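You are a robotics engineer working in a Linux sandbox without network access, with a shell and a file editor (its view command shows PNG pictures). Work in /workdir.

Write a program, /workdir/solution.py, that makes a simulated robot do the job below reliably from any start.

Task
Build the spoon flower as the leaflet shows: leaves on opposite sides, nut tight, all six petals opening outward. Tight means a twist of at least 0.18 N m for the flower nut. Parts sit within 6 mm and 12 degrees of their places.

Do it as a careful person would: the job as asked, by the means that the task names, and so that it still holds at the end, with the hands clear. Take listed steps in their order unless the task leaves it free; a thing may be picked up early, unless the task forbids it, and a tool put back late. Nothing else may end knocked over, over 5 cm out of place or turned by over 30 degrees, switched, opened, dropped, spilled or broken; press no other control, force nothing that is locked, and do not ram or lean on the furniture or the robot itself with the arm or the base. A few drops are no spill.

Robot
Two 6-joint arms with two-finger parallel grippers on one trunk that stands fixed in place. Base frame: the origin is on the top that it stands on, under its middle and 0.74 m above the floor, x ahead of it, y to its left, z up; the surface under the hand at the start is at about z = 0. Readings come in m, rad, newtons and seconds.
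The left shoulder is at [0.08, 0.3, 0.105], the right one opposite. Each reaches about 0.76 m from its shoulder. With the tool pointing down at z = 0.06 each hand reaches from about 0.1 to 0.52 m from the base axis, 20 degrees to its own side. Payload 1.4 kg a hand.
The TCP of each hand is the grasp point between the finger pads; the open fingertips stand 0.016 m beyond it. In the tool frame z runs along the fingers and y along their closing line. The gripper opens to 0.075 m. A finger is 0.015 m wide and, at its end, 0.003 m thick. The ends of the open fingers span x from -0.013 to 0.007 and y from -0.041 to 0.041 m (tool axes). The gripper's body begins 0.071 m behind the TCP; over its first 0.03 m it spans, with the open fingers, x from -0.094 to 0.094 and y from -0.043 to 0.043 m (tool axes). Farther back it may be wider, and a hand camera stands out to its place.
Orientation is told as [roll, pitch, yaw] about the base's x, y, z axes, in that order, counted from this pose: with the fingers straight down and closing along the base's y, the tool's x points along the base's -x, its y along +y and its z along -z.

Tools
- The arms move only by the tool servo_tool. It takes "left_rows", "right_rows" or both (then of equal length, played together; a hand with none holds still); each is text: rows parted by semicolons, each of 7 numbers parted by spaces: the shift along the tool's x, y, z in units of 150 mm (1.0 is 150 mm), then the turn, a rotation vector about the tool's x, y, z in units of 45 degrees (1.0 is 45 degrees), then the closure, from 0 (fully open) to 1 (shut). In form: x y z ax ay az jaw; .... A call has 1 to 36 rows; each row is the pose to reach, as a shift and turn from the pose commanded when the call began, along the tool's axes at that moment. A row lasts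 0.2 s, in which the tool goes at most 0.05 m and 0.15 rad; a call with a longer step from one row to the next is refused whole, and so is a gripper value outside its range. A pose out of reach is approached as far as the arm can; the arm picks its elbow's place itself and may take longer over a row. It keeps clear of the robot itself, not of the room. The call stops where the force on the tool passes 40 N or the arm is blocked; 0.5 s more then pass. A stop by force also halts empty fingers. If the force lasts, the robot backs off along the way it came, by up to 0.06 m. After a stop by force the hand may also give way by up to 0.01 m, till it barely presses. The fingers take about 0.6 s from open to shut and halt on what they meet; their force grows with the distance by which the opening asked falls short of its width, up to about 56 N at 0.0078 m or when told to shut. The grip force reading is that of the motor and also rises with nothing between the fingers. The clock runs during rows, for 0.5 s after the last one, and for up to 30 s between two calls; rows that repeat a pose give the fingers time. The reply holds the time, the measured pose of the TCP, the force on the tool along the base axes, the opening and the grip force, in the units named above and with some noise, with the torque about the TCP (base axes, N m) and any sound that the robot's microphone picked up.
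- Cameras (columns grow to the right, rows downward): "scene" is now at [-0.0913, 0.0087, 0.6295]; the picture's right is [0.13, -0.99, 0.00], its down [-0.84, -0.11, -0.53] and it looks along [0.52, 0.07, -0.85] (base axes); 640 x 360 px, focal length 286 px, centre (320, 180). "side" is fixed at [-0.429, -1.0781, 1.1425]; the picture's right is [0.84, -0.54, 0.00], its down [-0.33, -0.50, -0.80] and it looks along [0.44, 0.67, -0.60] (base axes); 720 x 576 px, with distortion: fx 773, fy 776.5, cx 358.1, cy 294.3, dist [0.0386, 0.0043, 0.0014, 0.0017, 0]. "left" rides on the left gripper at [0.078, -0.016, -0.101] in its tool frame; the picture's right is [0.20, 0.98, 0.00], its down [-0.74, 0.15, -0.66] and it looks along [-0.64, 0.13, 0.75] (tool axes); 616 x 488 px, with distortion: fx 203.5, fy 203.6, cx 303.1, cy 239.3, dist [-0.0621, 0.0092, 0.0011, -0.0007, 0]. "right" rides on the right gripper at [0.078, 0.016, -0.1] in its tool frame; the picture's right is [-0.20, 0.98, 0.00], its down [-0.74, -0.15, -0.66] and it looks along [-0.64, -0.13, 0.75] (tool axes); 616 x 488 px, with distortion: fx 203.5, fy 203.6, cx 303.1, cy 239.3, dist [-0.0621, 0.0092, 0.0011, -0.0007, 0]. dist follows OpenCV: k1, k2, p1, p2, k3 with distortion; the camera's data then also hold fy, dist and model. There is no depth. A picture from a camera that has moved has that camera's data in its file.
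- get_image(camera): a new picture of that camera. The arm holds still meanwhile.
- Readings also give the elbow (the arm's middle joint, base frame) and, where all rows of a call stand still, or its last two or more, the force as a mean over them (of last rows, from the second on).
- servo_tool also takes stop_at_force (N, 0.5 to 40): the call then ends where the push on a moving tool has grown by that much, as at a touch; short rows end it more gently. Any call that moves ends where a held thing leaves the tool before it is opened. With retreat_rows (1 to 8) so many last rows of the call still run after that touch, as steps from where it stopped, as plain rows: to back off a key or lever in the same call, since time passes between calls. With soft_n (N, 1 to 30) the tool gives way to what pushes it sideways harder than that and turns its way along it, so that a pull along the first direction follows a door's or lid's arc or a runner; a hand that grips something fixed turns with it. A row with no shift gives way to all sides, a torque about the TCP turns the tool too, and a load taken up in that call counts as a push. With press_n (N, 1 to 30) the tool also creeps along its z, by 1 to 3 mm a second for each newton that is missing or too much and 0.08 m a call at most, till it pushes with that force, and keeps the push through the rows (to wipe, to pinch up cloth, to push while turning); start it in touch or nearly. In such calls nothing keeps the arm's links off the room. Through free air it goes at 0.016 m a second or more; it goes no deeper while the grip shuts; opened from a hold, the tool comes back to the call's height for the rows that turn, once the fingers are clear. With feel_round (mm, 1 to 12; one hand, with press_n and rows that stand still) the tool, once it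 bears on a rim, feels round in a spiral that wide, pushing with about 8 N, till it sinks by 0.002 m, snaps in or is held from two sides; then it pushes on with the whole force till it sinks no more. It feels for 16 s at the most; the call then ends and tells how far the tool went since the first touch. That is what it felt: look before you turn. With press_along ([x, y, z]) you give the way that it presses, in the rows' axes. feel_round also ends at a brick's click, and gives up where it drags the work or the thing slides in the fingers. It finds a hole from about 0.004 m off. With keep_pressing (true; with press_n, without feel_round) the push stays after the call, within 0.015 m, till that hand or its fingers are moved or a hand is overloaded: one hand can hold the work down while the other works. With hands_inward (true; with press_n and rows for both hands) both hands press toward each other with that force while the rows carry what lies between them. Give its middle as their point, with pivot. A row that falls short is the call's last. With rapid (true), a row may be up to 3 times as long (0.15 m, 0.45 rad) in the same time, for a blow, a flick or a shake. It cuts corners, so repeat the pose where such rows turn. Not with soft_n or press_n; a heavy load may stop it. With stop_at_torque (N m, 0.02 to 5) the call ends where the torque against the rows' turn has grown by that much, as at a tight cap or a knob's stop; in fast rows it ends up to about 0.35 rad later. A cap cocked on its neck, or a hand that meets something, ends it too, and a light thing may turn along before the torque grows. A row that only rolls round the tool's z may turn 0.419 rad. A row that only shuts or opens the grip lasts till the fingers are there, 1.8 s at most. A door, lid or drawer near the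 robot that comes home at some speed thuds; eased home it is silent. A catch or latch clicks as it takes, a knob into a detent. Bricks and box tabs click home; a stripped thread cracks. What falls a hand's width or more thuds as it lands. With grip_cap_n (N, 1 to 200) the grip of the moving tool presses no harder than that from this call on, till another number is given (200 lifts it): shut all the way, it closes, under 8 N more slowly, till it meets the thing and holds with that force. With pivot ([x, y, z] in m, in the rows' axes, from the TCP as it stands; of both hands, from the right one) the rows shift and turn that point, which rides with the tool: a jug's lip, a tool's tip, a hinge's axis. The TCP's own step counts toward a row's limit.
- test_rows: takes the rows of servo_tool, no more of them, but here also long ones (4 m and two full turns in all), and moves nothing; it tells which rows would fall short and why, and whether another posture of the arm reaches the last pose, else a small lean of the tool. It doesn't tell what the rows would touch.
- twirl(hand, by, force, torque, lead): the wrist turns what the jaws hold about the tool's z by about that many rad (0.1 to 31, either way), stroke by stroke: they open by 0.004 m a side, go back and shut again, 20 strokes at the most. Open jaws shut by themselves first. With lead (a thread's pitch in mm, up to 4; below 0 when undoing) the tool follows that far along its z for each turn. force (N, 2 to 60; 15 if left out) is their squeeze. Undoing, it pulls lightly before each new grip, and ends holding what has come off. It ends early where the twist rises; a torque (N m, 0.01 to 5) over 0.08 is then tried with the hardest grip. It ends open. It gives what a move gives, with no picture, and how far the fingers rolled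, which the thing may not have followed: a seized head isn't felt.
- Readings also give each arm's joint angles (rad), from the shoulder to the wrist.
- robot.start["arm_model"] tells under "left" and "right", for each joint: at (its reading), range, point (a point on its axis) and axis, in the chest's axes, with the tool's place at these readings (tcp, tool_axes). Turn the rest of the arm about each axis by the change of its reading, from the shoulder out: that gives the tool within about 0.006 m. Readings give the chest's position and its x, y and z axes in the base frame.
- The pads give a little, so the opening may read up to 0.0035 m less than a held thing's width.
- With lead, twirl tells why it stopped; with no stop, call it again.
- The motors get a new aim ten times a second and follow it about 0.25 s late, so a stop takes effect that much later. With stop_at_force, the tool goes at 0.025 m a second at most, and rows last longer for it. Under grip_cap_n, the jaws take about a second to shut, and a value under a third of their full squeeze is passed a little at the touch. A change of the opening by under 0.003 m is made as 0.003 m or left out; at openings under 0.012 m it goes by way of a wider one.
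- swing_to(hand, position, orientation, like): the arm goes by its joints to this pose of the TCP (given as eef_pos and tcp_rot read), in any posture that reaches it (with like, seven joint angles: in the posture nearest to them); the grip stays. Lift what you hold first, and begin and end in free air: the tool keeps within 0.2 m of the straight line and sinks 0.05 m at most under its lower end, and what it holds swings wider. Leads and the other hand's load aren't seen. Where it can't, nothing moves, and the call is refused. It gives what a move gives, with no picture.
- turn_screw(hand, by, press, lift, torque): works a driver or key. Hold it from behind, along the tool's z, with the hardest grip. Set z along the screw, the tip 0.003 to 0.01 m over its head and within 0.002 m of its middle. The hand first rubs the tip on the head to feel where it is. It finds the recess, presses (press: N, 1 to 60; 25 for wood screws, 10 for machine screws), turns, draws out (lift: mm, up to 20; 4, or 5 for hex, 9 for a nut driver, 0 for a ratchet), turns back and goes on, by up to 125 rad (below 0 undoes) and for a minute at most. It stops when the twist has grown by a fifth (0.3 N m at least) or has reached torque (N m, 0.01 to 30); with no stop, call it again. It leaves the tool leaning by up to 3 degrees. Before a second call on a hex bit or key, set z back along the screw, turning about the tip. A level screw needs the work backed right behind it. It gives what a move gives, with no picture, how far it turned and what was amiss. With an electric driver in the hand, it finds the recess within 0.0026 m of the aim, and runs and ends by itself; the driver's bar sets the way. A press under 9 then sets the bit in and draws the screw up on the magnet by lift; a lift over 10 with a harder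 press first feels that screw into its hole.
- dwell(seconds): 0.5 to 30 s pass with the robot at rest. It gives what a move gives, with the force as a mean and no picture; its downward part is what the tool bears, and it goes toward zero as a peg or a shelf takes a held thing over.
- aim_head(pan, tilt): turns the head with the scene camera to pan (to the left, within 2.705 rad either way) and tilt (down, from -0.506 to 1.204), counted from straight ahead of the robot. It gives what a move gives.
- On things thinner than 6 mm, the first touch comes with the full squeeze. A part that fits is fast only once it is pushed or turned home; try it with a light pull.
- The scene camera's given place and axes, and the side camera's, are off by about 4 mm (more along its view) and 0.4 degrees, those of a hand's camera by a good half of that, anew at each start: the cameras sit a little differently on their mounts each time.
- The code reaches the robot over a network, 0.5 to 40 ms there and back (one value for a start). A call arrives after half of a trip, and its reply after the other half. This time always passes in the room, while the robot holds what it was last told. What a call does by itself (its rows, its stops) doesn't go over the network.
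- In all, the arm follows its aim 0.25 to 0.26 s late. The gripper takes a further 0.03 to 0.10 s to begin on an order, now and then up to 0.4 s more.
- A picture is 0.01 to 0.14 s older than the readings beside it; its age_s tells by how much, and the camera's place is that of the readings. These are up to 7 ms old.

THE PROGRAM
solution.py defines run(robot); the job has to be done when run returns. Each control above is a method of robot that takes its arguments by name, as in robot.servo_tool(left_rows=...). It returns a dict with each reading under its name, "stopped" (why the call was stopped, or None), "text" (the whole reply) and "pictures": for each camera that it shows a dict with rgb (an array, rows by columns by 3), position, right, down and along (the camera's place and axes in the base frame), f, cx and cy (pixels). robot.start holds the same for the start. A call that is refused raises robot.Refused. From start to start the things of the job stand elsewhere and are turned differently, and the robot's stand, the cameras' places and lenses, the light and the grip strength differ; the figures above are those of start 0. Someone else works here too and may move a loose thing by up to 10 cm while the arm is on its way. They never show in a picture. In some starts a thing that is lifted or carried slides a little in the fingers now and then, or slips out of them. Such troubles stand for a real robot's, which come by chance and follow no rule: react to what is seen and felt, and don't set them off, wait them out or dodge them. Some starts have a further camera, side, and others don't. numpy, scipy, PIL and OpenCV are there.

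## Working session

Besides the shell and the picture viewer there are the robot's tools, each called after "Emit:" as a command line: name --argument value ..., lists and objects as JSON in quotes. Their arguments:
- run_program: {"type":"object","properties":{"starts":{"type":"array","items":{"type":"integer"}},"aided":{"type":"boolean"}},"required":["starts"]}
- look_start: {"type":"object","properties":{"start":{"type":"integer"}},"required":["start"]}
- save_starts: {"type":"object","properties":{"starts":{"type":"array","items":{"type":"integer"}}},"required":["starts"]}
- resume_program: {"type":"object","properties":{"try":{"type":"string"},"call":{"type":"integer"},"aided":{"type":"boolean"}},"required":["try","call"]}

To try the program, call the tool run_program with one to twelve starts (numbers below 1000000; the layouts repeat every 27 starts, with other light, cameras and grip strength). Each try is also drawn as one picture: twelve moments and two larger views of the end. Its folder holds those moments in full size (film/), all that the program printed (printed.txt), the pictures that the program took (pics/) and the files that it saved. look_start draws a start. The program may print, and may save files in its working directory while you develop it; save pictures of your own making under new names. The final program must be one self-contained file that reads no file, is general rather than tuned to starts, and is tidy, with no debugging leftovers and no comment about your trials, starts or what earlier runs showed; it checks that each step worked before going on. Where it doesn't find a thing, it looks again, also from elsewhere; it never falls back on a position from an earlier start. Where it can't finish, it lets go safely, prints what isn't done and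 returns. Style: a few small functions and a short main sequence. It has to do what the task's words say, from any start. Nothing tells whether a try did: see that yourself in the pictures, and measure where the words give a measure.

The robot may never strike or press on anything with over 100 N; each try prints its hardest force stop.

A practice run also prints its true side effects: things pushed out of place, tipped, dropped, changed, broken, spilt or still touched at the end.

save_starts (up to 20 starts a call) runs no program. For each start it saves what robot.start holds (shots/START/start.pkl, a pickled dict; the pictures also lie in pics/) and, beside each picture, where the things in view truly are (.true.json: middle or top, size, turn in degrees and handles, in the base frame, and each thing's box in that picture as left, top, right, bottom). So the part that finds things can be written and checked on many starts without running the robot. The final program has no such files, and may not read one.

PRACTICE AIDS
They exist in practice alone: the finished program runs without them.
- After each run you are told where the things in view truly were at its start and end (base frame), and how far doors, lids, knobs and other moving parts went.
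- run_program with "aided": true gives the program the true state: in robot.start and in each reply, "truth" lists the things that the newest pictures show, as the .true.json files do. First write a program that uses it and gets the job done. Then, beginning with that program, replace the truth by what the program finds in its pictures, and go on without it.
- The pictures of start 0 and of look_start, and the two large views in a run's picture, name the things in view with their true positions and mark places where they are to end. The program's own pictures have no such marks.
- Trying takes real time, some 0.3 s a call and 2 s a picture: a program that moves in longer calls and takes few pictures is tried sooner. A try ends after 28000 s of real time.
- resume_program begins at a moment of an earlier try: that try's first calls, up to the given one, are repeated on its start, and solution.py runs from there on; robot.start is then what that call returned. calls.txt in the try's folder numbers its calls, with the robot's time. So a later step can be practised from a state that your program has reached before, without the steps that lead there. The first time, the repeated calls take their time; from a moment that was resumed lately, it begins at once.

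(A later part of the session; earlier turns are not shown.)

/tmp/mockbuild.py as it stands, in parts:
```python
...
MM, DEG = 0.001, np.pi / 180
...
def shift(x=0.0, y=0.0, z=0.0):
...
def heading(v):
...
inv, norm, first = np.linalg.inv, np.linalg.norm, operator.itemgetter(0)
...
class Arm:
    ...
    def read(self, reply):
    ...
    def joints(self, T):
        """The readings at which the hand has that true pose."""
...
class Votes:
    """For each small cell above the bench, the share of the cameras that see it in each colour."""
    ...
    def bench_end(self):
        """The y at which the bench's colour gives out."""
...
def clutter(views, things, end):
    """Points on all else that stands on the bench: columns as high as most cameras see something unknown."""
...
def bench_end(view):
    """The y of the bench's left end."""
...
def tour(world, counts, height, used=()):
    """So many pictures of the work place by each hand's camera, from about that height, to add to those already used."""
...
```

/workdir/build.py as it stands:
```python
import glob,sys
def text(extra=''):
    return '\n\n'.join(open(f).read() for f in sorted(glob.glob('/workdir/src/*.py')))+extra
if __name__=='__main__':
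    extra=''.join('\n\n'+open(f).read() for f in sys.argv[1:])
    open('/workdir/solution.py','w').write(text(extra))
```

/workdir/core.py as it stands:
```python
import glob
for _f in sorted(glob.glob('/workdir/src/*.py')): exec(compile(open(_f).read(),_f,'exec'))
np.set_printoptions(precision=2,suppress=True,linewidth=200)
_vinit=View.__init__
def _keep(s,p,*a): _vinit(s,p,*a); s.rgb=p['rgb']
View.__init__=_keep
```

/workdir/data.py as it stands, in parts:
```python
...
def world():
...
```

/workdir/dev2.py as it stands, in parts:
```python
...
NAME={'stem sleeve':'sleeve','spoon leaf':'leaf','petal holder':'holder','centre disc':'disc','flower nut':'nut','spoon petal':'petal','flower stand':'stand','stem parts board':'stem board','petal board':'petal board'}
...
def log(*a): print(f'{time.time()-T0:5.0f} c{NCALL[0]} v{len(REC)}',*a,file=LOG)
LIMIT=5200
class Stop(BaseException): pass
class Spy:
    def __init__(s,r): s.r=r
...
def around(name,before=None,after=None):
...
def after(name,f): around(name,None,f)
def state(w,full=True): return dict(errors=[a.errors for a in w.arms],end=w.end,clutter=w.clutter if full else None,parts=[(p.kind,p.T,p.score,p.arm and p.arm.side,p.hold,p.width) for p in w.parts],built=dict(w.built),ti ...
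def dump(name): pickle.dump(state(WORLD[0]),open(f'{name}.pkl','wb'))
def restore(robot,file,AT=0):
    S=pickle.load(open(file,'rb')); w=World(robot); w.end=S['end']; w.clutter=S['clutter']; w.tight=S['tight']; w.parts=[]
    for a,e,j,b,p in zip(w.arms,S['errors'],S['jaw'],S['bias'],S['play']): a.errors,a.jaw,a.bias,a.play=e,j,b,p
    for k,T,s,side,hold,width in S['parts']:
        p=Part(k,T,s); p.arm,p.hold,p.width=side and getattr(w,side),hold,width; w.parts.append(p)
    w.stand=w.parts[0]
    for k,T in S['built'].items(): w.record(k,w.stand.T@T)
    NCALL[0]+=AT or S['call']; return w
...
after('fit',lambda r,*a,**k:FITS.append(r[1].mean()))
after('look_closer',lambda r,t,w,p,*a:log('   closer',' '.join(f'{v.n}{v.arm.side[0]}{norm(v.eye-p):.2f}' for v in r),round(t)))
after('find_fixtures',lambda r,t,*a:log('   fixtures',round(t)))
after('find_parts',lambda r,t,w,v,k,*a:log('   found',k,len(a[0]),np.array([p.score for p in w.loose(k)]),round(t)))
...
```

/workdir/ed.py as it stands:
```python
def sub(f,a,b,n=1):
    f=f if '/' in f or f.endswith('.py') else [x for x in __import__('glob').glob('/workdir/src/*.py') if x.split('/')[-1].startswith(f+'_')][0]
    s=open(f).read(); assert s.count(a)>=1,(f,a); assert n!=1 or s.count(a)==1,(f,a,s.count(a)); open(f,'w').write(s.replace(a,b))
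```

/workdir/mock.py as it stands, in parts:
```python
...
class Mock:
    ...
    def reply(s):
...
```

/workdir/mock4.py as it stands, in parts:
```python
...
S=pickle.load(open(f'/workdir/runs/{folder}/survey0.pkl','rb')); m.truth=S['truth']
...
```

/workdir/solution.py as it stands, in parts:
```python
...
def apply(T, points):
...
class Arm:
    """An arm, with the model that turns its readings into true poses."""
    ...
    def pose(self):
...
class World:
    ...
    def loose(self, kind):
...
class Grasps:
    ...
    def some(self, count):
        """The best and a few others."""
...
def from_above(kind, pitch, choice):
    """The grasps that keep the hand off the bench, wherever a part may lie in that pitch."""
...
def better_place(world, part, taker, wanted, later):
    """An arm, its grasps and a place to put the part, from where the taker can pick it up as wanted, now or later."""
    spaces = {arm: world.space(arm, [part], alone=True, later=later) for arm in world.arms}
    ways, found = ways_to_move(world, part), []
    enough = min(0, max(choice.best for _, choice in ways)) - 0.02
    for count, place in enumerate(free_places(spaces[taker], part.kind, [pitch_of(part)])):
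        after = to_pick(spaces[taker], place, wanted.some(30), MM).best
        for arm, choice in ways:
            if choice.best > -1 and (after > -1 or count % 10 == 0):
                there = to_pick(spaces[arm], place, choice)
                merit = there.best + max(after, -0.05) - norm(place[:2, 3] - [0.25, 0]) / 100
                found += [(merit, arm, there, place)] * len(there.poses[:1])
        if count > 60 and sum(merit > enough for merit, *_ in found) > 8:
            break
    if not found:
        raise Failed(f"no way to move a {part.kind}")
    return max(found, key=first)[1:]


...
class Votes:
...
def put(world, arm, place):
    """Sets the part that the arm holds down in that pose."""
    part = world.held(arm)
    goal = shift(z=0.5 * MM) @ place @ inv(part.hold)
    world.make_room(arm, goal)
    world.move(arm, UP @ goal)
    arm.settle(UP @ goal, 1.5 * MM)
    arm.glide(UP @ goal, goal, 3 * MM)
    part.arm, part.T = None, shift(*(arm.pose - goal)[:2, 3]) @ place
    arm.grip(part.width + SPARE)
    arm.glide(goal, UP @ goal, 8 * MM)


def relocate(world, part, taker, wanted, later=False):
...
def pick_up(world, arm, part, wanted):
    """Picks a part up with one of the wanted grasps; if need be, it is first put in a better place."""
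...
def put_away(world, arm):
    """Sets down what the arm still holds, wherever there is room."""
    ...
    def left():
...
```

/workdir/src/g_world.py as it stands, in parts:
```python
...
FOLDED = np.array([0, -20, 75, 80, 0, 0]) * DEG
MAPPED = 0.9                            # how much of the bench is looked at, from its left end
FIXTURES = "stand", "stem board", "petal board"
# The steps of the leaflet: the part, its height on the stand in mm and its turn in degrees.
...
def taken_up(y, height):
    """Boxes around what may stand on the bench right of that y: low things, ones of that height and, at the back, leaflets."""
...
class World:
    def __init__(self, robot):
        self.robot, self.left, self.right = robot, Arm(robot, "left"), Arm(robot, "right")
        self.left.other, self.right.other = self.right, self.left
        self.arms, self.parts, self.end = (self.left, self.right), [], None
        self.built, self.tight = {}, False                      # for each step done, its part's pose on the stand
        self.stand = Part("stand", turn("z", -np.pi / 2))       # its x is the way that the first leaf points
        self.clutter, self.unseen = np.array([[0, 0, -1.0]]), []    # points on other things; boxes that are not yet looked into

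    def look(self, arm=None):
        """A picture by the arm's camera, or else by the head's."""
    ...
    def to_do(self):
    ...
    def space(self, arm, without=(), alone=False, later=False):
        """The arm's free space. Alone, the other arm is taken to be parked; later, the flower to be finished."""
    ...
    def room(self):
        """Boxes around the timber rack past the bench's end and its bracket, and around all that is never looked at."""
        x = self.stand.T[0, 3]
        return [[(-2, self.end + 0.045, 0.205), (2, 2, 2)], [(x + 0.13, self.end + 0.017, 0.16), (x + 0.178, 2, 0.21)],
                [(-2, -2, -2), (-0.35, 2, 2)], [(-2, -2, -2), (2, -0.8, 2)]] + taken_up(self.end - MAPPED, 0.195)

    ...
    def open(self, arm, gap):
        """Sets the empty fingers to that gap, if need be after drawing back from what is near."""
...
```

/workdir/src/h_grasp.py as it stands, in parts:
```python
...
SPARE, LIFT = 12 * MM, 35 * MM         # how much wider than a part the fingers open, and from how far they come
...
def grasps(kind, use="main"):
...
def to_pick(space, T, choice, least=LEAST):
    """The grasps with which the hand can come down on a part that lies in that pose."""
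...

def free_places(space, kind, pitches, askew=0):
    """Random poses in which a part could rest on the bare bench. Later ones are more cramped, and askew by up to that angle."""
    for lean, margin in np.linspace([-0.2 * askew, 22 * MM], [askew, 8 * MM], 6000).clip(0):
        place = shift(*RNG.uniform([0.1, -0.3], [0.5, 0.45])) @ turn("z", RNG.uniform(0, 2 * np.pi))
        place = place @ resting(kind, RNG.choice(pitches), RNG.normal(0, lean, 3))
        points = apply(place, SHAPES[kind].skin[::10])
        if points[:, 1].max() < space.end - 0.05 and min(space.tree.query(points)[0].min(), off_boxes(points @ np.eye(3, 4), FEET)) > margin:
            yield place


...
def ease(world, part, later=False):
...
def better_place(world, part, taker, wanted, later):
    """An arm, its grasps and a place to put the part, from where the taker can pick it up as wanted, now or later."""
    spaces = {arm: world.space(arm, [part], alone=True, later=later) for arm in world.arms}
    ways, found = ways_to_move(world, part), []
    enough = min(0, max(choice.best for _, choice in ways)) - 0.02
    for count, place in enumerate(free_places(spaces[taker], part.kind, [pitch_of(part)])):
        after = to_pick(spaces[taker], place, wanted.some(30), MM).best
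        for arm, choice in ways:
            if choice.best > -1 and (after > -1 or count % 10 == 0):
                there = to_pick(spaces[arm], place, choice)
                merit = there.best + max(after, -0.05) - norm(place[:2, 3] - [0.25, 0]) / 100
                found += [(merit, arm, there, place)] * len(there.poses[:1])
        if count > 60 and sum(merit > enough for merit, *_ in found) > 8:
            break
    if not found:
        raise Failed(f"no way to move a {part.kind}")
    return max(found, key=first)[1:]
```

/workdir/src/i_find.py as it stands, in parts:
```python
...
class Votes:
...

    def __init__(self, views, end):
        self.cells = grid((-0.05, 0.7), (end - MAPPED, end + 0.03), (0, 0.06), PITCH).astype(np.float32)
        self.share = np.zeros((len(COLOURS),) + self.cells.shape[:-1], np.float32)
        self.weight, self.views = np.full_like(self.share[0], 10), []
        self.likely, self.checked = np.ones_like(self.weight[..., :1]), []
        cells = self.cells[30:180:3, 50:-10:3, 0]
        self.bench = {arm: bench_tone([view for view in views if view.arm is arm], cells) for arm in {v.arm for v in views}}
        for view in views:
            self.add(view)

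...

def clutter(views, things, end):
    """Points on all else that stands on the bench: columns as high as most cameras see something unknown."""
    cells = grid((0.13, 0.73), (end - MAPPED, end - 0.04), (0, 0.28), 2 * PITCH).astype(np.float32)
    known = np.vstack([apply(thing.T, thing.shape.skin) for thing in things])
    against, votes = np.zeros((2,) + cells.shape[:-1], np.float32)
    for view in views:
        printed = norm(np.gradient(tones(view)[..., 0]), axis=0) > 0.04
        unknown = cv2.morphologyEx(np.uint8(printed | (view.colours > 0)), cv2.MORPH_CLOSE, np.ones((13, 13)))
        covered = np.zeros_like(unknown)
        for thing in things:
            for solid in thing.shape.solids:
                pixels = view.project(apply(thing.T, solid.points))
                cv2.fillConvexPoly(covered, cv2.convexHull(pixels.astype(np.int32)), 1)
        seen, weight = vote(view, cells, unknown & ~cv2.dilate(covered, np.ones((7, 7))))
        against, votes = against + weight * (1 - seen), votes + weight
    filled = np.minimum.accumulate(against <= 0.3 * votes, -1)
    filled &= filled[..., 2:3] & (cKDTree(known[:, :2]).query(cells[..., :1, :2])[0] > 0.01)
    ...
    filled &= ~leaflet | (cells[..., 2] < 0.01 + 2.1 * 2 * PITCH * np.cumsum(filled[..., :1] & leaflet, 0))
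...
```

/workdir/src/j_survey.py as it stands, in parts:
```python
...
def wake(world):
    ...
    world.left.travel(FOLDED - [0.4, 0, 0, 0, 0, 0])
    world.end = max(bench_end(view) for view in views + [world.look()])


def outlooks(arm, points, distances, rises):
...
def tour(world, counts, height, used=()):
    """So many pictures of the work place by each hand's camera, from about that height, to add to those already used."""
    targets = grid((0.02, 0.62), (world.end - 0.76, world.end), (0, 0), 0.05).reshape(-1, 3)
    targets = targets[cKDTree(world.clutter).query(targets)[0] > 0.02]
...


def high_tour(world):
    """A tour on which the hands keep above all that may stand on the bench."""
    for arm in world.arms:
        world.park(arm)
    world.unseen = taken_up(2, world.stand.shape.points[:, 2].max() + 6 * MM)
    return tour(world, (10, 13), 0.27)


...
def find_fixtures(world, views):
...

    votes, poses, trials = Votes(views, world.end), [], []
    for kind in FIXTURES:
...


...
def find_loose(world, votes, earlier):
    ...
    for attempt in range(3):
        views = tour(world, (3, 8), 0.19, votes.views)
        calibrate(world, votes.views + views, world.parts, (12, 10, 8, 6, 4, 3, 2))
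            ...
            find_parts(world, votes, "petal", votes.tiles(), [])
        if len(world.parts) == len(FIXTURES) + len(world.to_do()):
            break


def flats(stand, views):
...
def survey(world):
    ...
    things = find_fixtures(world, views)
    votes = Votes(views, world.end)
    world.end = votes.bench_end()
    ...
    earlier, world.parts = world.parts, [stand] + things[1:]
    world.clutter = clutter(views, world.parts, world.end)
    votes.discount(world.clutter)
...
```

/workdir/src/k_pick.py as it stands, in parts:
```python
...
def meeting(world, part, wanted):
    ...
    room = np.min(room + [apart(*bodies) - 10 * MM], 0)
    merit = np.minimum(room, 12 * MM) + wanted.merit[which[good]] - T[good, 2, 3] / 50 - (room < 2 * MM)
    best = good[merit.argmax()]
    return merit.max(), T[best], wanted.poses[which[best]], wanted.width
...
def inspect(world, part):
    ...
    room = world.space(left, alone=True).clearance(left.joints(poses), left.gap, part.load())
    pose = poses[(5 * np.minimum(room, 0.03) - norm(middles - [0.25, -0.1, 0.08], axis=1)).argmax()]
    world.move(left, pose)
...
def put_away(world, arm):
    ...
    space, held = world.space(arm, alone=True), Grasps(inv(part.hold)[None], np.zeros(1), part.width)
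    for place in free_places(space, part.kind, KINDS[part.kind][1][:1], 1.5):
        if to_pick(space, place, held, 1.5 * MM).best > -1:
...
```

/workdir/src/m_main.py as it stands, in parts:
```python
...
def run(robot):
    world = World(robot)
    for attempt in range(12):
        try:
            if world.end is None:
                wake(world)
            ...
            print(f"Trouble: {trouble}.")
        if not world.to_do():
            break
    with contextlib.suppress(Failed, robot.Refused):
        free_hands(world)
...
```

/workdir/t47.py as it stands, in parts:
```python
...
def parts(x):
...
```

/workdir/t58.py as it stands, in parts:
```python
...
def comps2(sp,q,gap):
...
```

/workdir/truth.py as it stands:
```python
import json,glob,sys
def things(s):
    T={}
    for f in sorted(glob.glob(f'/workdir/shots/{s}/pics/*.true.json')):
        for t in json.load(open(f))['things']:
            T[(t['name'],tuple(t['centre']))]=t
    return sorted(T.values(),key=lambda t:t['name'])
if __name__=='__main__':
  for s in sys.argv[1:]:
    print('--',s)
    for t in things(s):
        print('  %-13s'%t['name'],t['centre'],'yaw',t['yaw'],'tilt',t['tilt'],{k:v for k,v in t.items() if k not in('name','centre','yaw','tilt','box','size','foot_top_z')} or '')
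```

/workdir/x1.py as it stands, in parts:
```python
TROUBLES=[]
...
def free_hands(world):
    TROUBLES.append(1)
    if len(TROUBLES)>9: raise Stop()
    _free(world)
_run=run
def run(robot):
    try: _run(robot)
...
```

```bash
cd /workdir; cat > e1.py <<'EOF'
from ed import *
sub('g','''MAPPED = 0.9                            # how much of the bench is looked at, from its left end
''','')
sub('g','''        self.arms, self.parts, self.end = (self.left, self.right), [], None
''','''        self.arms, self.parts, self.lacking = (self.left, self.right), [], False    # whether a part has been looked for in vain
        self.end, self.edge = None, None                        # the y of the bench's left end, and down to which y it is mapped
''')
sub('g','taken_up(self.end - MAPPED, 0.195)','taken_up(self.edge, 0.195)')
sub('i','def __init__(self, views, end):','def __init__(self, views, edge, end):')
sub('i','(end - MAPPED, end + 0.03)','(edge, end + 0.03)')
sub('i','def clutter(views, things, end):','def clutter(views, things, edge, end):')
sub('i','(end - MAPPED, end - 0.04)','(edge, end - 0.04)')
sub('j','''    world.end = max(bench_end(view) for view in views + [world.look()])
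''','''    world.end = max(bench_end(view) for view in views + [world.look()])
    world.edge = world.end - 0.9
''')
sub('j','(world.end - 0.76, world.end)','(world.edge + 0.14, world.end)')
sub('j','''    """A tour on which the hands keep above all that may stand on the bench."""
''','''    """A tour on which the hands keep above all that may stand on the bench. If a part is lacking, it takes in more of it."""
''')
sub('j','''    return tour(world, (10, 13), 0.27)
''','''    if world.lacking:
        world.edge = min(world.edge, -0.4)
    return tour(world, (10 + 4 * world.lacking, 13), 0.27)
''')
sub('j','Votes(views, world.end), [], []','Votes(views, world.edge, world.end), [], []')
sub('j','votes = Votes(views, world.end)','votes = Votes(views, world.edge, world.end)')
sub('j','clutter(views, world.parts, world.end)','clutter(views, world.parts, world.edge, world.end)',2)
sub('j','''        if len(world.parts) == len(FIXTURES) + len(world.to_do()):
            break
''','''        if len(world.parts) == len(FIXTURES) + len(world.to_do()):
            return
    world.lacking = True
''')
sub('j','tour(world, (3, 8), 0.19, votes.views)','tour(world, (3 + 3 * world.lacking, 8), 0.19, votes.views)')
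sub('h','def free_places(space, kind, pitches, askew=0):','def free_places(world, space, kind, pitches, askew=0):')
sub('h','RNG.uniform([0.1, -0.3], [0.5, 0.45])','RNG.uniform([0.1, max(world.edge + 0.07, -0.3)], [0.5, 0.45])')
sub('h','free_places(spaces[taker]','free_places(world, spaces[taker]')
sub('k','free_places(space, part.kind','free_places(world, space, part.kind')
sub('k','''    merit = np.minimum(room, 12 * MM) + wanted.merit[which[good]] - T[good, 2, 3] / 50 - (room < 2 * MM)
''','''    fall = T[good, 2, 3] + 3 * (world.edge + 0.15 - T[good, 1, 3]).clip(0)      # better low and over the mapped bench
    merit = np.minimum(room, 12 * MM) + wanted.merit[which[good]] - fall / 50 - (room < 2 * MM)
''')
sub('k','norm(middles - [0.25, -0.1, 0.08], axis=1)','norm(middles - [0.25, max(world.edge + 0.15, -0.1), 0.08], axis=1)')
sub('dev2.py',"end=w.end,","end=w.end,edge=w.edge,")
sub('dev2.py',"w.end=S['end'];","w.end=S['end']; w.edge=S.get('edge',w.end-0.9);")
EOF
python3 e1.py; sed -n '/^def restore/,$p' data.py; cat mock.py mocks.sh
```

```text
def restore(file):
    """offline world from a full state dump"""
    S=pickle.load(open(file,'rb')) if isinstance(file,str) else file; w=world(); w.built={}; w.end=S['end']; w.tight=S['tight']; w.truth=S['truth']
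    if S['clutter'] is not None: w.clutter=S['clutter']
    for a,*x in zip(w.arms,S['errors'],S['jaw'],S['bias'],S['play'],S['q'],S['gap']): a.errors,a.jaw,a.bias,a.play,a.q,a.gap=x
    for k,T,s,side,hold,width in S['parts']:
        p=Part(k,T,s); p.arm,p.hold,p.width=side and getattr(w,side),hold,width; w.parts.append(p)
    if w.parts: w.stand=w.parts[0]
    for k,T in S['built'].items(): w.record(k,w.stand.T@T)
    return w
"""dry run: python3 mock.py START  (kinematics only, pictures are stale)"""
import sys,pickle,numpy as np,runpy,time
from scipy.spatial.transform import Rotation as Rot
from truth import things
import core
class Mock:
    class Refused(Exception): pass
    def __init__(s,n):
        s.start=pickle.load(open(f'/workdir/shots/{n}/start.pkl','rb')); s.truth=things(n); s.T={}; s.gap={'left':.075,'right':.075}; s.calls=0; s.t=0
        for h in s.gap:
            T=core.shift(*s.start[h+'_eef_pos']); T[:3,:3]=Rot.from_euler('xyz',s.start[h+'_tcp_rot']).as_matrix(); s.T[h]=T@core.DOWN
    def reply(s):
        r={'stopped':None,'text':'','time_s':s.t}; s.calls+=1
        for h,T in s.T.items(): r.update({h+'_eef_pos':T[:3,3].tolist(),h+'_tcp_rot':Rot.from_matrix((T@core.DOWN)[:3,:3]).as_euler('xyz').tolist(),h+'_finger_gap':s.gap[h],h+'_finger_force':0,h+'_contact_force':[0,0,0],h+'_wrist_torque':[0,0,0]})
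        return r
    def swing_to(s,**k): return s.reply()
    def dwell(s,**k): return s.reply()
    def aim_head(s,**k): return s.reply()
    def servo_tool(s,rapid=False,**k):
        for h in s.T:
            if h+'_rows' in k:
                R=np.array([r.split() for r in k[h+'_rows'].split(';')],float); assert len(R)<=36; P=[s.T[h]]+[s.T[h]@core.twist(r[:6]*np.repeat([.15,np.pi/4],3)) for r in R]
                for a,b in zip(P,P[1:]):
                    d=core.untwist(np.linalg.inv(a)@b); assert np.linalg.norm(d[:3])<.05*(1+2*rapid) and np.linalg.norm(d[3:])<.15*(1+2*rapid),d
                    if core.slack(core.backward(h,b))<0: print('mock: beyond limits',h,core.backward(h,b)/core.DEG,[f.name for f in __import__('traceback').extract_stack()][-9:-1]) if core.slack(core.backward(h,a))>=0 else 0
                s.T[h]=P[-1]; s.gap[h]=max(0.075*(1-R[-1,6]),0.05 if R[-1,6]==1 else 0); s.t+=.2*len(R)+.5
        return s.reply()
    def get_image(s,camera):
        p=dict(s.start['pictures'][camera])
        if camera in s.T:
            C=s.T[camera]@core.MOUNT[camera]; p.update(position=C[:3,3],right=C[:3,0],down=C[:3,1],along=C[:3,2])
        return {'pictures':{camera:p},'truth':s.truth}
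if __name__=='__main__':
    m=Mock(int(sys.argv[1])); t=time.time(); runpy.run_path('/workdir/solution.py')['run'](m); print('calls',m.calls,'sim',m.t,'real',time.time()-t)
#!/bin/bash
# mocks.sh RUN... : dry runs, two at a time, from a frozen dev build
export OMP_NUM_THREADS=1; cd /workdir; python3 - <<'PY'
import build
open('/tmp/mockbuild.py','w').write(build.text('\n\n'+open('/workdir/dev2.py').read()))
PY
one(){ rm -rf /tmp/m/$1; mkdir -p /tmp/m/$1; cd /tmp/m/$1; timeout 900 python3 /workdir/mock4.py $1 > out.txt 2>&1; }
export -f one; printf '%s\n' "$@" | xargs -P2 -I{} bash -c 'one {}'
for r in "$@"; do echo "== $r: takes $(grep -c ' take ' /tmp/m/$r/log.txt) puts $(grep -c ' put ' /tmp/m/$r/log.txt) overs $(grep -c 'hand over' /tmp/m/$r/log.txt)"; grep -E "FAILED" /tmp/m/$r/log.txt | cut -c1-200; tail -4 /tmp/m/$r/out.txt | cut -c1-200; done
```

```bash
cd /workdir; free -m; cat > e1.py <<'EOF'
from ed import *
sub('data.py',"w.end=S['end']; w.tight=S['tight']; w.truth","w.end=S['end']; w.edge=S.get('edge',w.end and w.end-0.9); w.lacking=False; w.tight=S['tight']; w.truth")
sub('m','''    world = World(robot)
    for attempt in range(12):
        try:
''','''    world, progress = World(robot), [0]
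    while world.to_do() and progress.count(max(progress)) <= 6:     # it gives up after six rounds that get no further
        try:
''')
sub('m','''        if not world.to_do():
            break
''','''        progress.append(len(world.built))
''')
EOF
python3 e1.py; cat src/m_main.py | tail -22; cat mock4.py
```

```text
               total        used        free      shared  buff/cache   available
Mem:            3984         416        3168          13         684        3568
Swap:              0           0           0
            mount(world, step)
        if step == NUT and not world.tight:
            tighten(world)
    review(world, range(NUT + 1, len(STEPS) - 1))


def run(robot):
    world, progress = World(robot), [0]
    while world.to_do() and progress.count(max(progress)) <= 6:     # it gives up after six rounds that get no further
        try:
            if world.end is None:
                wake(world)
            free_hands(world)
            survey(world)
            build(world)
        except (Failed, robot.Refused) as trouble:
            print(f"Trouble: {trouble}.")
        progress.append(len(world.built))
    with contextlib.suppress(Failed, robot.Refused):
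        free_hands(world)
    undone = [f"{STEPS[step][0]} (step {step + 1})" for step in world.to_do()] + ["tightening the nut"] * (not world.tight)
    print("Not done: " + ", ".join(undone) if undone else "The flower is built.")
"""full-flow dry run from a survey dump, with perception stubbed: python3 mock4.py 039_start17"""
import sys,runpy,os,time,pickle; sys.path.insert(0,'/workdir')
from mock import Mock
import numpy as np
folder=sys.argv[1]; s=int(folder.split('start')[1]); m=Mock(s%27); G=runpy.run_path('/tmp/mockbuild.py'); G=G['run'].__globals__
S=pickle.load(open(f'/workdir/runs/{folder}/survey0.pkl','rb')); m.truth=S['truth']
def survey(w):
    if w.parts: print('second survey'); sys.exit()
    w.clutter=S['clutter']; w.parts=[G['Part'](k,T,s) for k,T,s,*_ in S['parts']]; w.stand=w.parts[0]; w.stand.T=G['shift'](*w.stand.T[:3,3])@G['turn']('z',-np.pi/2)
    for a,e in zip(w.arms,S['errors']): a.errors=e
G['survey']=survey; G['bench_end']=lambda v:S['end']; G['fit']=lambda shape,T,*a,**k:(T,np.full(9,.8))
G['Arm'].press=lambda s,T,p,f:s.send([s.joints(G['shift'](z=-0.004)@T)]*3)
_fs=G['firm_stroke']; G['firm_stroke']=lambda *a:(_fs(*a),0.3)[1]
G['swung']=lambda T,*a:[T]
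_st=m.servo_tool
def servo(**k):
    r=_st(**k); w=G['WORLD'][0]
    for a in w.arms:
        if a.jaw==1: m.gap[a.side]=r[a.side+'_finger_gap']=W.get(a.side,0.025)
    if 'stop_at_torque' in k:
        W['n']=W.get('n',0)+1
        if W['n']>4: r['stopped']='torque'
    return r
m.servo_tool=servo; W={}
_c=G['close_on']
def close_on(w,a,p,pose,width): W[a.side]=width; _c(w,a,p,pose,width)
G['close_on']=close_on
import cProfile; t=time.time(); cProfile.runctx('G["run"](m)',globals(),{},'prof'); print('calls',m.calls,'sim',m.t,'real',time.time()-t)
import resource; print('MB',resource.getrusage(0).ru_maxrss//1024)
```

```bash
cd /workdir; cat > e1.py <<'EOF'
from ed import *
sub('m','''        except (Failed, robot.Refused) as trouble:
''','''        except Exception as trouble:        # whatever it was, a new look at the bench is the way on
''')
sub('m','contextlib.suppress(Failed, robot.Refused)','contextlib.suppress(Exception)')
s=open('x1.py').read()
s=s.replace('''_run=run
''','''def loud(name):
    g=globals()[name]
    def h(*a):
        try: return g(*a)
        except Failed: raise
        except Exception: log(traceback.format_exc()); raise
    globals()[name]=h
for _n in 'survey','build','free_hands','wake': loud(_n)
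_run=run
''').replace('len(TROUBLES)>9','len(TROUBLES)>11')
open('x1.py','w').write(s)
sub('dev2.py','LIMIT=5200','LIMIT=5600')
sub('dev2.py',"""round(t)))
around('inspect'""","""round(t)))
around('inspect'""") if 0 else 0
EOF
python3 e1.py; ./mocks.sh 060_start157 060_start136; grep -h " take " /tmp/m/060_start136/log.txt | tail -8 | cut -c1-130
```

```text
== 060_start157: takes 20 puts 6 overs 3
mock: beyond limits right [ 34.23 -23.98  55.39  82.25  28.42  38.93] ['h', 'measure', 'follow', 'travel', '_shook', 'send', 'g', 'servo']
The flower is built.
calls 840 sim 2360.1000000000067 real 106.59762120246887
MB 220
== 060_start136: takes 21 puts 7 overs 4
The flower is built.
calls 893 sim 2585.400000000006 real 109.72834801673889
MB 222
   56 c618 v100   take right petal [288.45 -34.93   3.16] tilt 38 rel 96 merit 11.6
   64 c698 v117   take left petal [490.53 482.52  10.44] tilt 4 rel 52 merit 8.4
   73 c762 v133   take left petal [169.74 569.86   2.73] tilt 2 rel 60 merit 6.0
   74 c782 v134   take right petal [140.44   4.41   3.16] tilt 44 rel 102 merit 11.9
   87 c861 v151   take left petal [405.96 568.62   9.91] tilt 18 rel 36 merit -0.8
   88 c882 v152   take left petal [132.75  95.97   3.16] tilt 2 rel 56 merit 9.1
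   95 c941 v168   take left petal [464.68 606.09  -1.48] tilt 4 rel 42 merit -21.0
   97 c964 v169   take right petal [209.26 -23.09   3.16] tilt 22 rel 36 merit 8.8
```

```bash
cd /workdir; cat > t74.py <<'EOF'
from t40 import *
exec(open('t58.py').read().split('w=restore')[0].split('\n',1)[1])
for f in sys.argv[1:]:
    w=restore(f); p=min(w.parts[3:],key=lambda p:norm(p.middle-[.465,.606,0])); w.parts=w.parts[:3]+[p]
    print(f,'end',w.end,(p.middle/MM).round(1),np.arccos(p.T[2,2])/DEG,heading(p.T[:3,2])/DEG,p.score,ease(w,p)/MM)
    arm=w.left; sp=w.space(arm,[p],alone=True)
    for ch in grasps(p.kind)+grasps(p.kind,'other')+grasps(p.kind,'odd'):
        c=to_pick(sp,p.T,ch)
        for i in range(min(len(c.poses),6 if ch.width<0.01 else 1)):
            P=p.T@c.poses[i]; C=np.min([comps2(sp,arm.joints(shift(z=l)@P),ch.width+SPARE) for l in (0,LIFT/3,LIFT)],0)
            print('  ',round(ch.width/MM,1),round(c.merit[i]/MM,1),'bulk links guard linkT inside fing slack',(C/MM).clip(-99,99).round(),'ask',round(np.arccos(abs(c.poses[i,1,1]))/DEG),'tilt',round(np.arccos(-P[2,2])/DEG),'q',(arm.joints(P)/DEG).round())
EOF
OMP_NUM_THREADS=1 timeout 300 python3 t74.py runs/060_start136/survey0.pkl runs/060_start136/mount12.pkl runs/060_start136/mount13.pkl runs/060_start136/fail1982.pkl | cut -c1-170; ls -d runs/*_start{1,28,55,82,109}
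```

```text
runs/060_start136/survey0.pkl end 0.61 [464.7 606.1  -1.5] 41.253687910753236 -54.10649489833503 0.5108662562982912 -10.59127425546559
   5.5 -10.6 bulk links guard linkT inside fing slack [-1. 10. 99. 99. 10.  6.  1.] ask 45 tilt 76 q [  60.   57.   96.  -14.   69. -113.]
   5.5 -15.5 bulk links guard linkT inside fing slack [-5. 33. 99. 99.  0.  4.  3.] ask 45 tilt 49 q [  56.   39.  103.    4.   37. -108.]
   5.5 -18.0 bulk links guard linkT inside fing slack [-6.  4. 99. 99. 10.  6.  2.] ask 45 tilt 70 q [  60.   53.   98.   -8.   63. -110.]
   5.5 -18.8 bulk links guard linkT inside fing slack [-7.  6. 99. 99.  5.  4.  3.] ask 45 tilt 60 q [  58.   46.  101.   -1.   50. -108.]
   5.5 -26.0 bulk links guard linkT inside fing slack [-8. 47. 99. 99. -7.  3.  3.] ask 45 tilt 45 q [  54.   37.  104.    7.   30. -109.]
   37.0 -13.6 bulk links guard linkT inside fing slack [-2. -1. 99. 99.  9. -1.  2.] ask 12 tilt 25 q [ 22.  59.  49.  73. -27.  87.]
   39.5 -22.2 bulk links guard linkT inside fing slack [39. 41. 99. 99. -3.  1.  3.] ask 25 tilt 4 q [ 30.  51.  55.  71.  -1. 108.]
   43.0 -34.7 bulk links guard linkT inside fing slack [16. 99. 99. 99. -7. -1. 18.] ask 36 tilt 39 q [ 29.  37.  83.  32. -30. -57.]
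   47.0 -41.2 bulk links guard linkT inside fing slack [-1. 99. 99. 99. -1. -3. 22.] ask 47 tilt 41 q [ 31.  33.  94.  19. -23. -46.]
   52.0 -47.9 bulk links guard linkT inside fing slack [ 4. 99. 99. 99.  6. -2. 26.] ask 60 tilt 44 q [ 34.  29. 102.   7. -13. -34.]
runs/060_start136/mount12.pkl end 0.60999215 [464.1 605.7  -1.1] 41.356434456068946 -52.18222726991687 0.576114500419245 -11.867347279000198
   5.5 -11.9 bulk links guard linkT inside fing slack [-2. 10. 99. 99.  8.  6.  1.] ask 45 tilt 75 q [  60.   56.   95.  -11.   68. -112.]
   5.5 -13.6 bulk links guard linkT inside fing slack [-3. 36. 99. 99. -3.  3.  3.] ask 45 tilt 48 q [  55.   39.  102.    7.   36. -108.]
   5.5 -15.4 bulk links guard linkT inside fing slack [-5.  6. 99. 99.  4.  4.  3.] ask 45 tilt 58 q [  58.   45.  101.    1.   49. -107.]
   5.5 -19.5 bulk links guard linkT inside fing slack [-7.  4. 99. 99. 10.  6.  3.] ask 45 tilt 69 q [  60.   52.   97.   -6.   62. -109.]
   37.0 -18.1 bulk links guard linkT inside fing slack [34. 97. 99. 99.  1. -1.  6.] ask 17 tilt 10 q [32. 48. 61. 63.  3. 93.]
   39.5 -22.0 bulk links guard linkT inside fing slack [36. 43. 99. 99. -3.  2.  1.] ask 25 tilt 3 q [ 30.  54.  51.  75.  -1. 108.]
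   43.0 -36.4 bulk links guard linkT inside fing slack [14. 95. 99. 99.  2. -3.  1.] ask 36 tilt 26 q [ 24.  39.  87.  39. -22. 114.]
   47.0 -37.5 bulk links guard linkT inside fing slack [ 2. 99. 99. 99. -4. -2. 21.] ask 47 tilt 40 q [ 31.  34.  91.  22. -23. -46.]
   52.0 -48.2 bulk links guard linkT inside fing slack [ 6. 99. 99. 99.  3. -1. 25.] ask 60 tilt 43 q [ 34.  30. 100.  10. -13. -35.]
runs/040_start1
runs/041_start1
runs/050_start1
runs/051_start28
runs/052_start28
runs/056_start55
runs/057_start82Traceback (most recent call last):
  File "/workdir/t74.py", line 4, in <module>
    w=restore(f); p=min(w.parts[3:],key=lambda p:norm(p.middle-[.465,.606,0])); w.parts=w.parts[:3]+[p]
                    ~~~^^^^^^^^^^^^^^^^^^^^^^^^^^^^^^^^^^^^^^^^^^^^^^^^^^^^^^^
ValueError: min() iterable argument is empty
ls: cannot access 'runs/*_start109': No such file or directory
```

```bash
cd /workdir; cat > e1.py <<'EOF'
from ed import *
sub('h','''        after = to_pick(spaces[taker], place, wanted.some(30), MM).best
        for arm, choice in ways:
            if choice.best > -1 and (after > -1 or count % 10 == 0):
                there = to_pick(spaces[arm], place, choice)
                merit = there.best + max(after, -0.05) - norm(place[:2, 3] - [0.25, 0]) / 100
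''','''        after, fall = to_pick(spaces[taker], place, wanted.some(30), MM).best, 6 * MM * (count % 3 == 0)
        place = shift(z=fall) @ place       # not every grasp leaves the room to set it right down
        for arm, choice in ways:
            if choice.best > -1 and (after > -1 or count % 10 == 0):
                there = to_pick(spaces[arm], place, choice)
                merit = there.best + max(after, -0.05) - norm(place[:2, 3] - [0.25, 0]) / 100 - 1.5 * fall
''')
sub('k','''    """Sets the part that the arm holds down in that pose."""''','''    """Sets the part that the arm holds down on the bench in that pose."""''')
sub('k','shift(*(arm.pose - goal)[:2, 3]) @ place','shift(*(arm.pose - goal)[:2, 3], -apply(place, part.shape.skin)[:, 2].min()) @ place')
EOF
python3 e1.py; cat > x3.py <<'EOF'
START=int(os.getcwd().split('start')[1].split('/')[0]) if 'start' in os.getcwd() else 0
_grip=Arm.grip
def told(w,what):
    v=w.look(w.left); p=LAST['p']; t=[t for t in w.robot.truth if NAME.get(t['name'])=='petal']; t=min(t,key=lambda t:norm(t['centre']-w.left.pose[:3,3]),default=None)
    log('   TOLD',what,v.n,'gap',round(w.left.gap/MM,1),t and (t['centre'],t['yaw'],t['tilt']),'force',w.left.reply['left_contact_force'])
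def _gr(s,gap,force=200):
    if not gap: told(WORLD[0],'before')
    _grip(s,gap,force)
    if not gap: told(WORLD[0],'after')
Arm.grip=_gr
_ways=ways_to_move
def build(w):
    global ways_to_move
    p=LAST['p']=min(w.loose('petal'),key=lambda p:norm(p.middle-[.465,.606,0]))
    log('WAYS',[(round(c.width/MM),round(c.best/MM,1)) for a,c in _ways(w,p) if c.best>-1])
    want=0.0055 if START//27%2 else 0.037
    ways_to_move=lambda *a:[x for x in _ways(*a) if abs(x[1].width-want)<1e-4]
    try:
        relocate(w,p,w.left,grasps('petal')[0]); told(w,'put'); log('believed',p.middle,heading(p.T[:3,0])/DEG)
        ways_to_move=_ways
        pick_up(w,w.left,p,from_above('petal',58,grasps('petal')[0])); put_away(w,w.left)
    except Failed as e: log('EXP failed',e); told(w,'end')
    raise Stop()
EOF
python3 build.py dev2.py x3.py x1.py; python3 -c "import ast;ast.parse(open('/workdir/solution.py').read())"; cat > t75.py <<'EOF'
from show import *
for f in sys.argv[1:]:
    w=restore(f); p=min(w.parts[3:],key=lambda p:norm(p.middle-[.465,.606,0]))
    for k in range(3):
        a,c,place=better_place(w,p,w.left,grasps('petal')[0],False); print(a.side,c.width,c.best/MM,round(np.arccos(abs(c.poses[0,1,1]))/DEG),round(np.arccos(-(p.T@c.poses[0])[2,2])/DEG),(place[:3,3]/MM).round())
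EOF
OMP_NUM_THREADS=1 timeout 300 python3 t75.py runs/060_start136/survey0.pkl runs/060_start136/mount12.pkl
```

```text
left 0.0395 -21.01163939428313 25 4 [194.  -3.   0.]
left 0.0395 -21.01125544029254 25 4 [242. -37.   0.]
left 0.0395 -20.993904903557148 25 4 [120. -15.   0.]
left 0.0055 -11.25177825603079 45 48 [163. 116.   6.]
left 0.0395 -20.731097968698027 25 3 [132.   2.   0.]
left 0.0395 -20.775987013768805 25 3 [251. -26.   0.]
```

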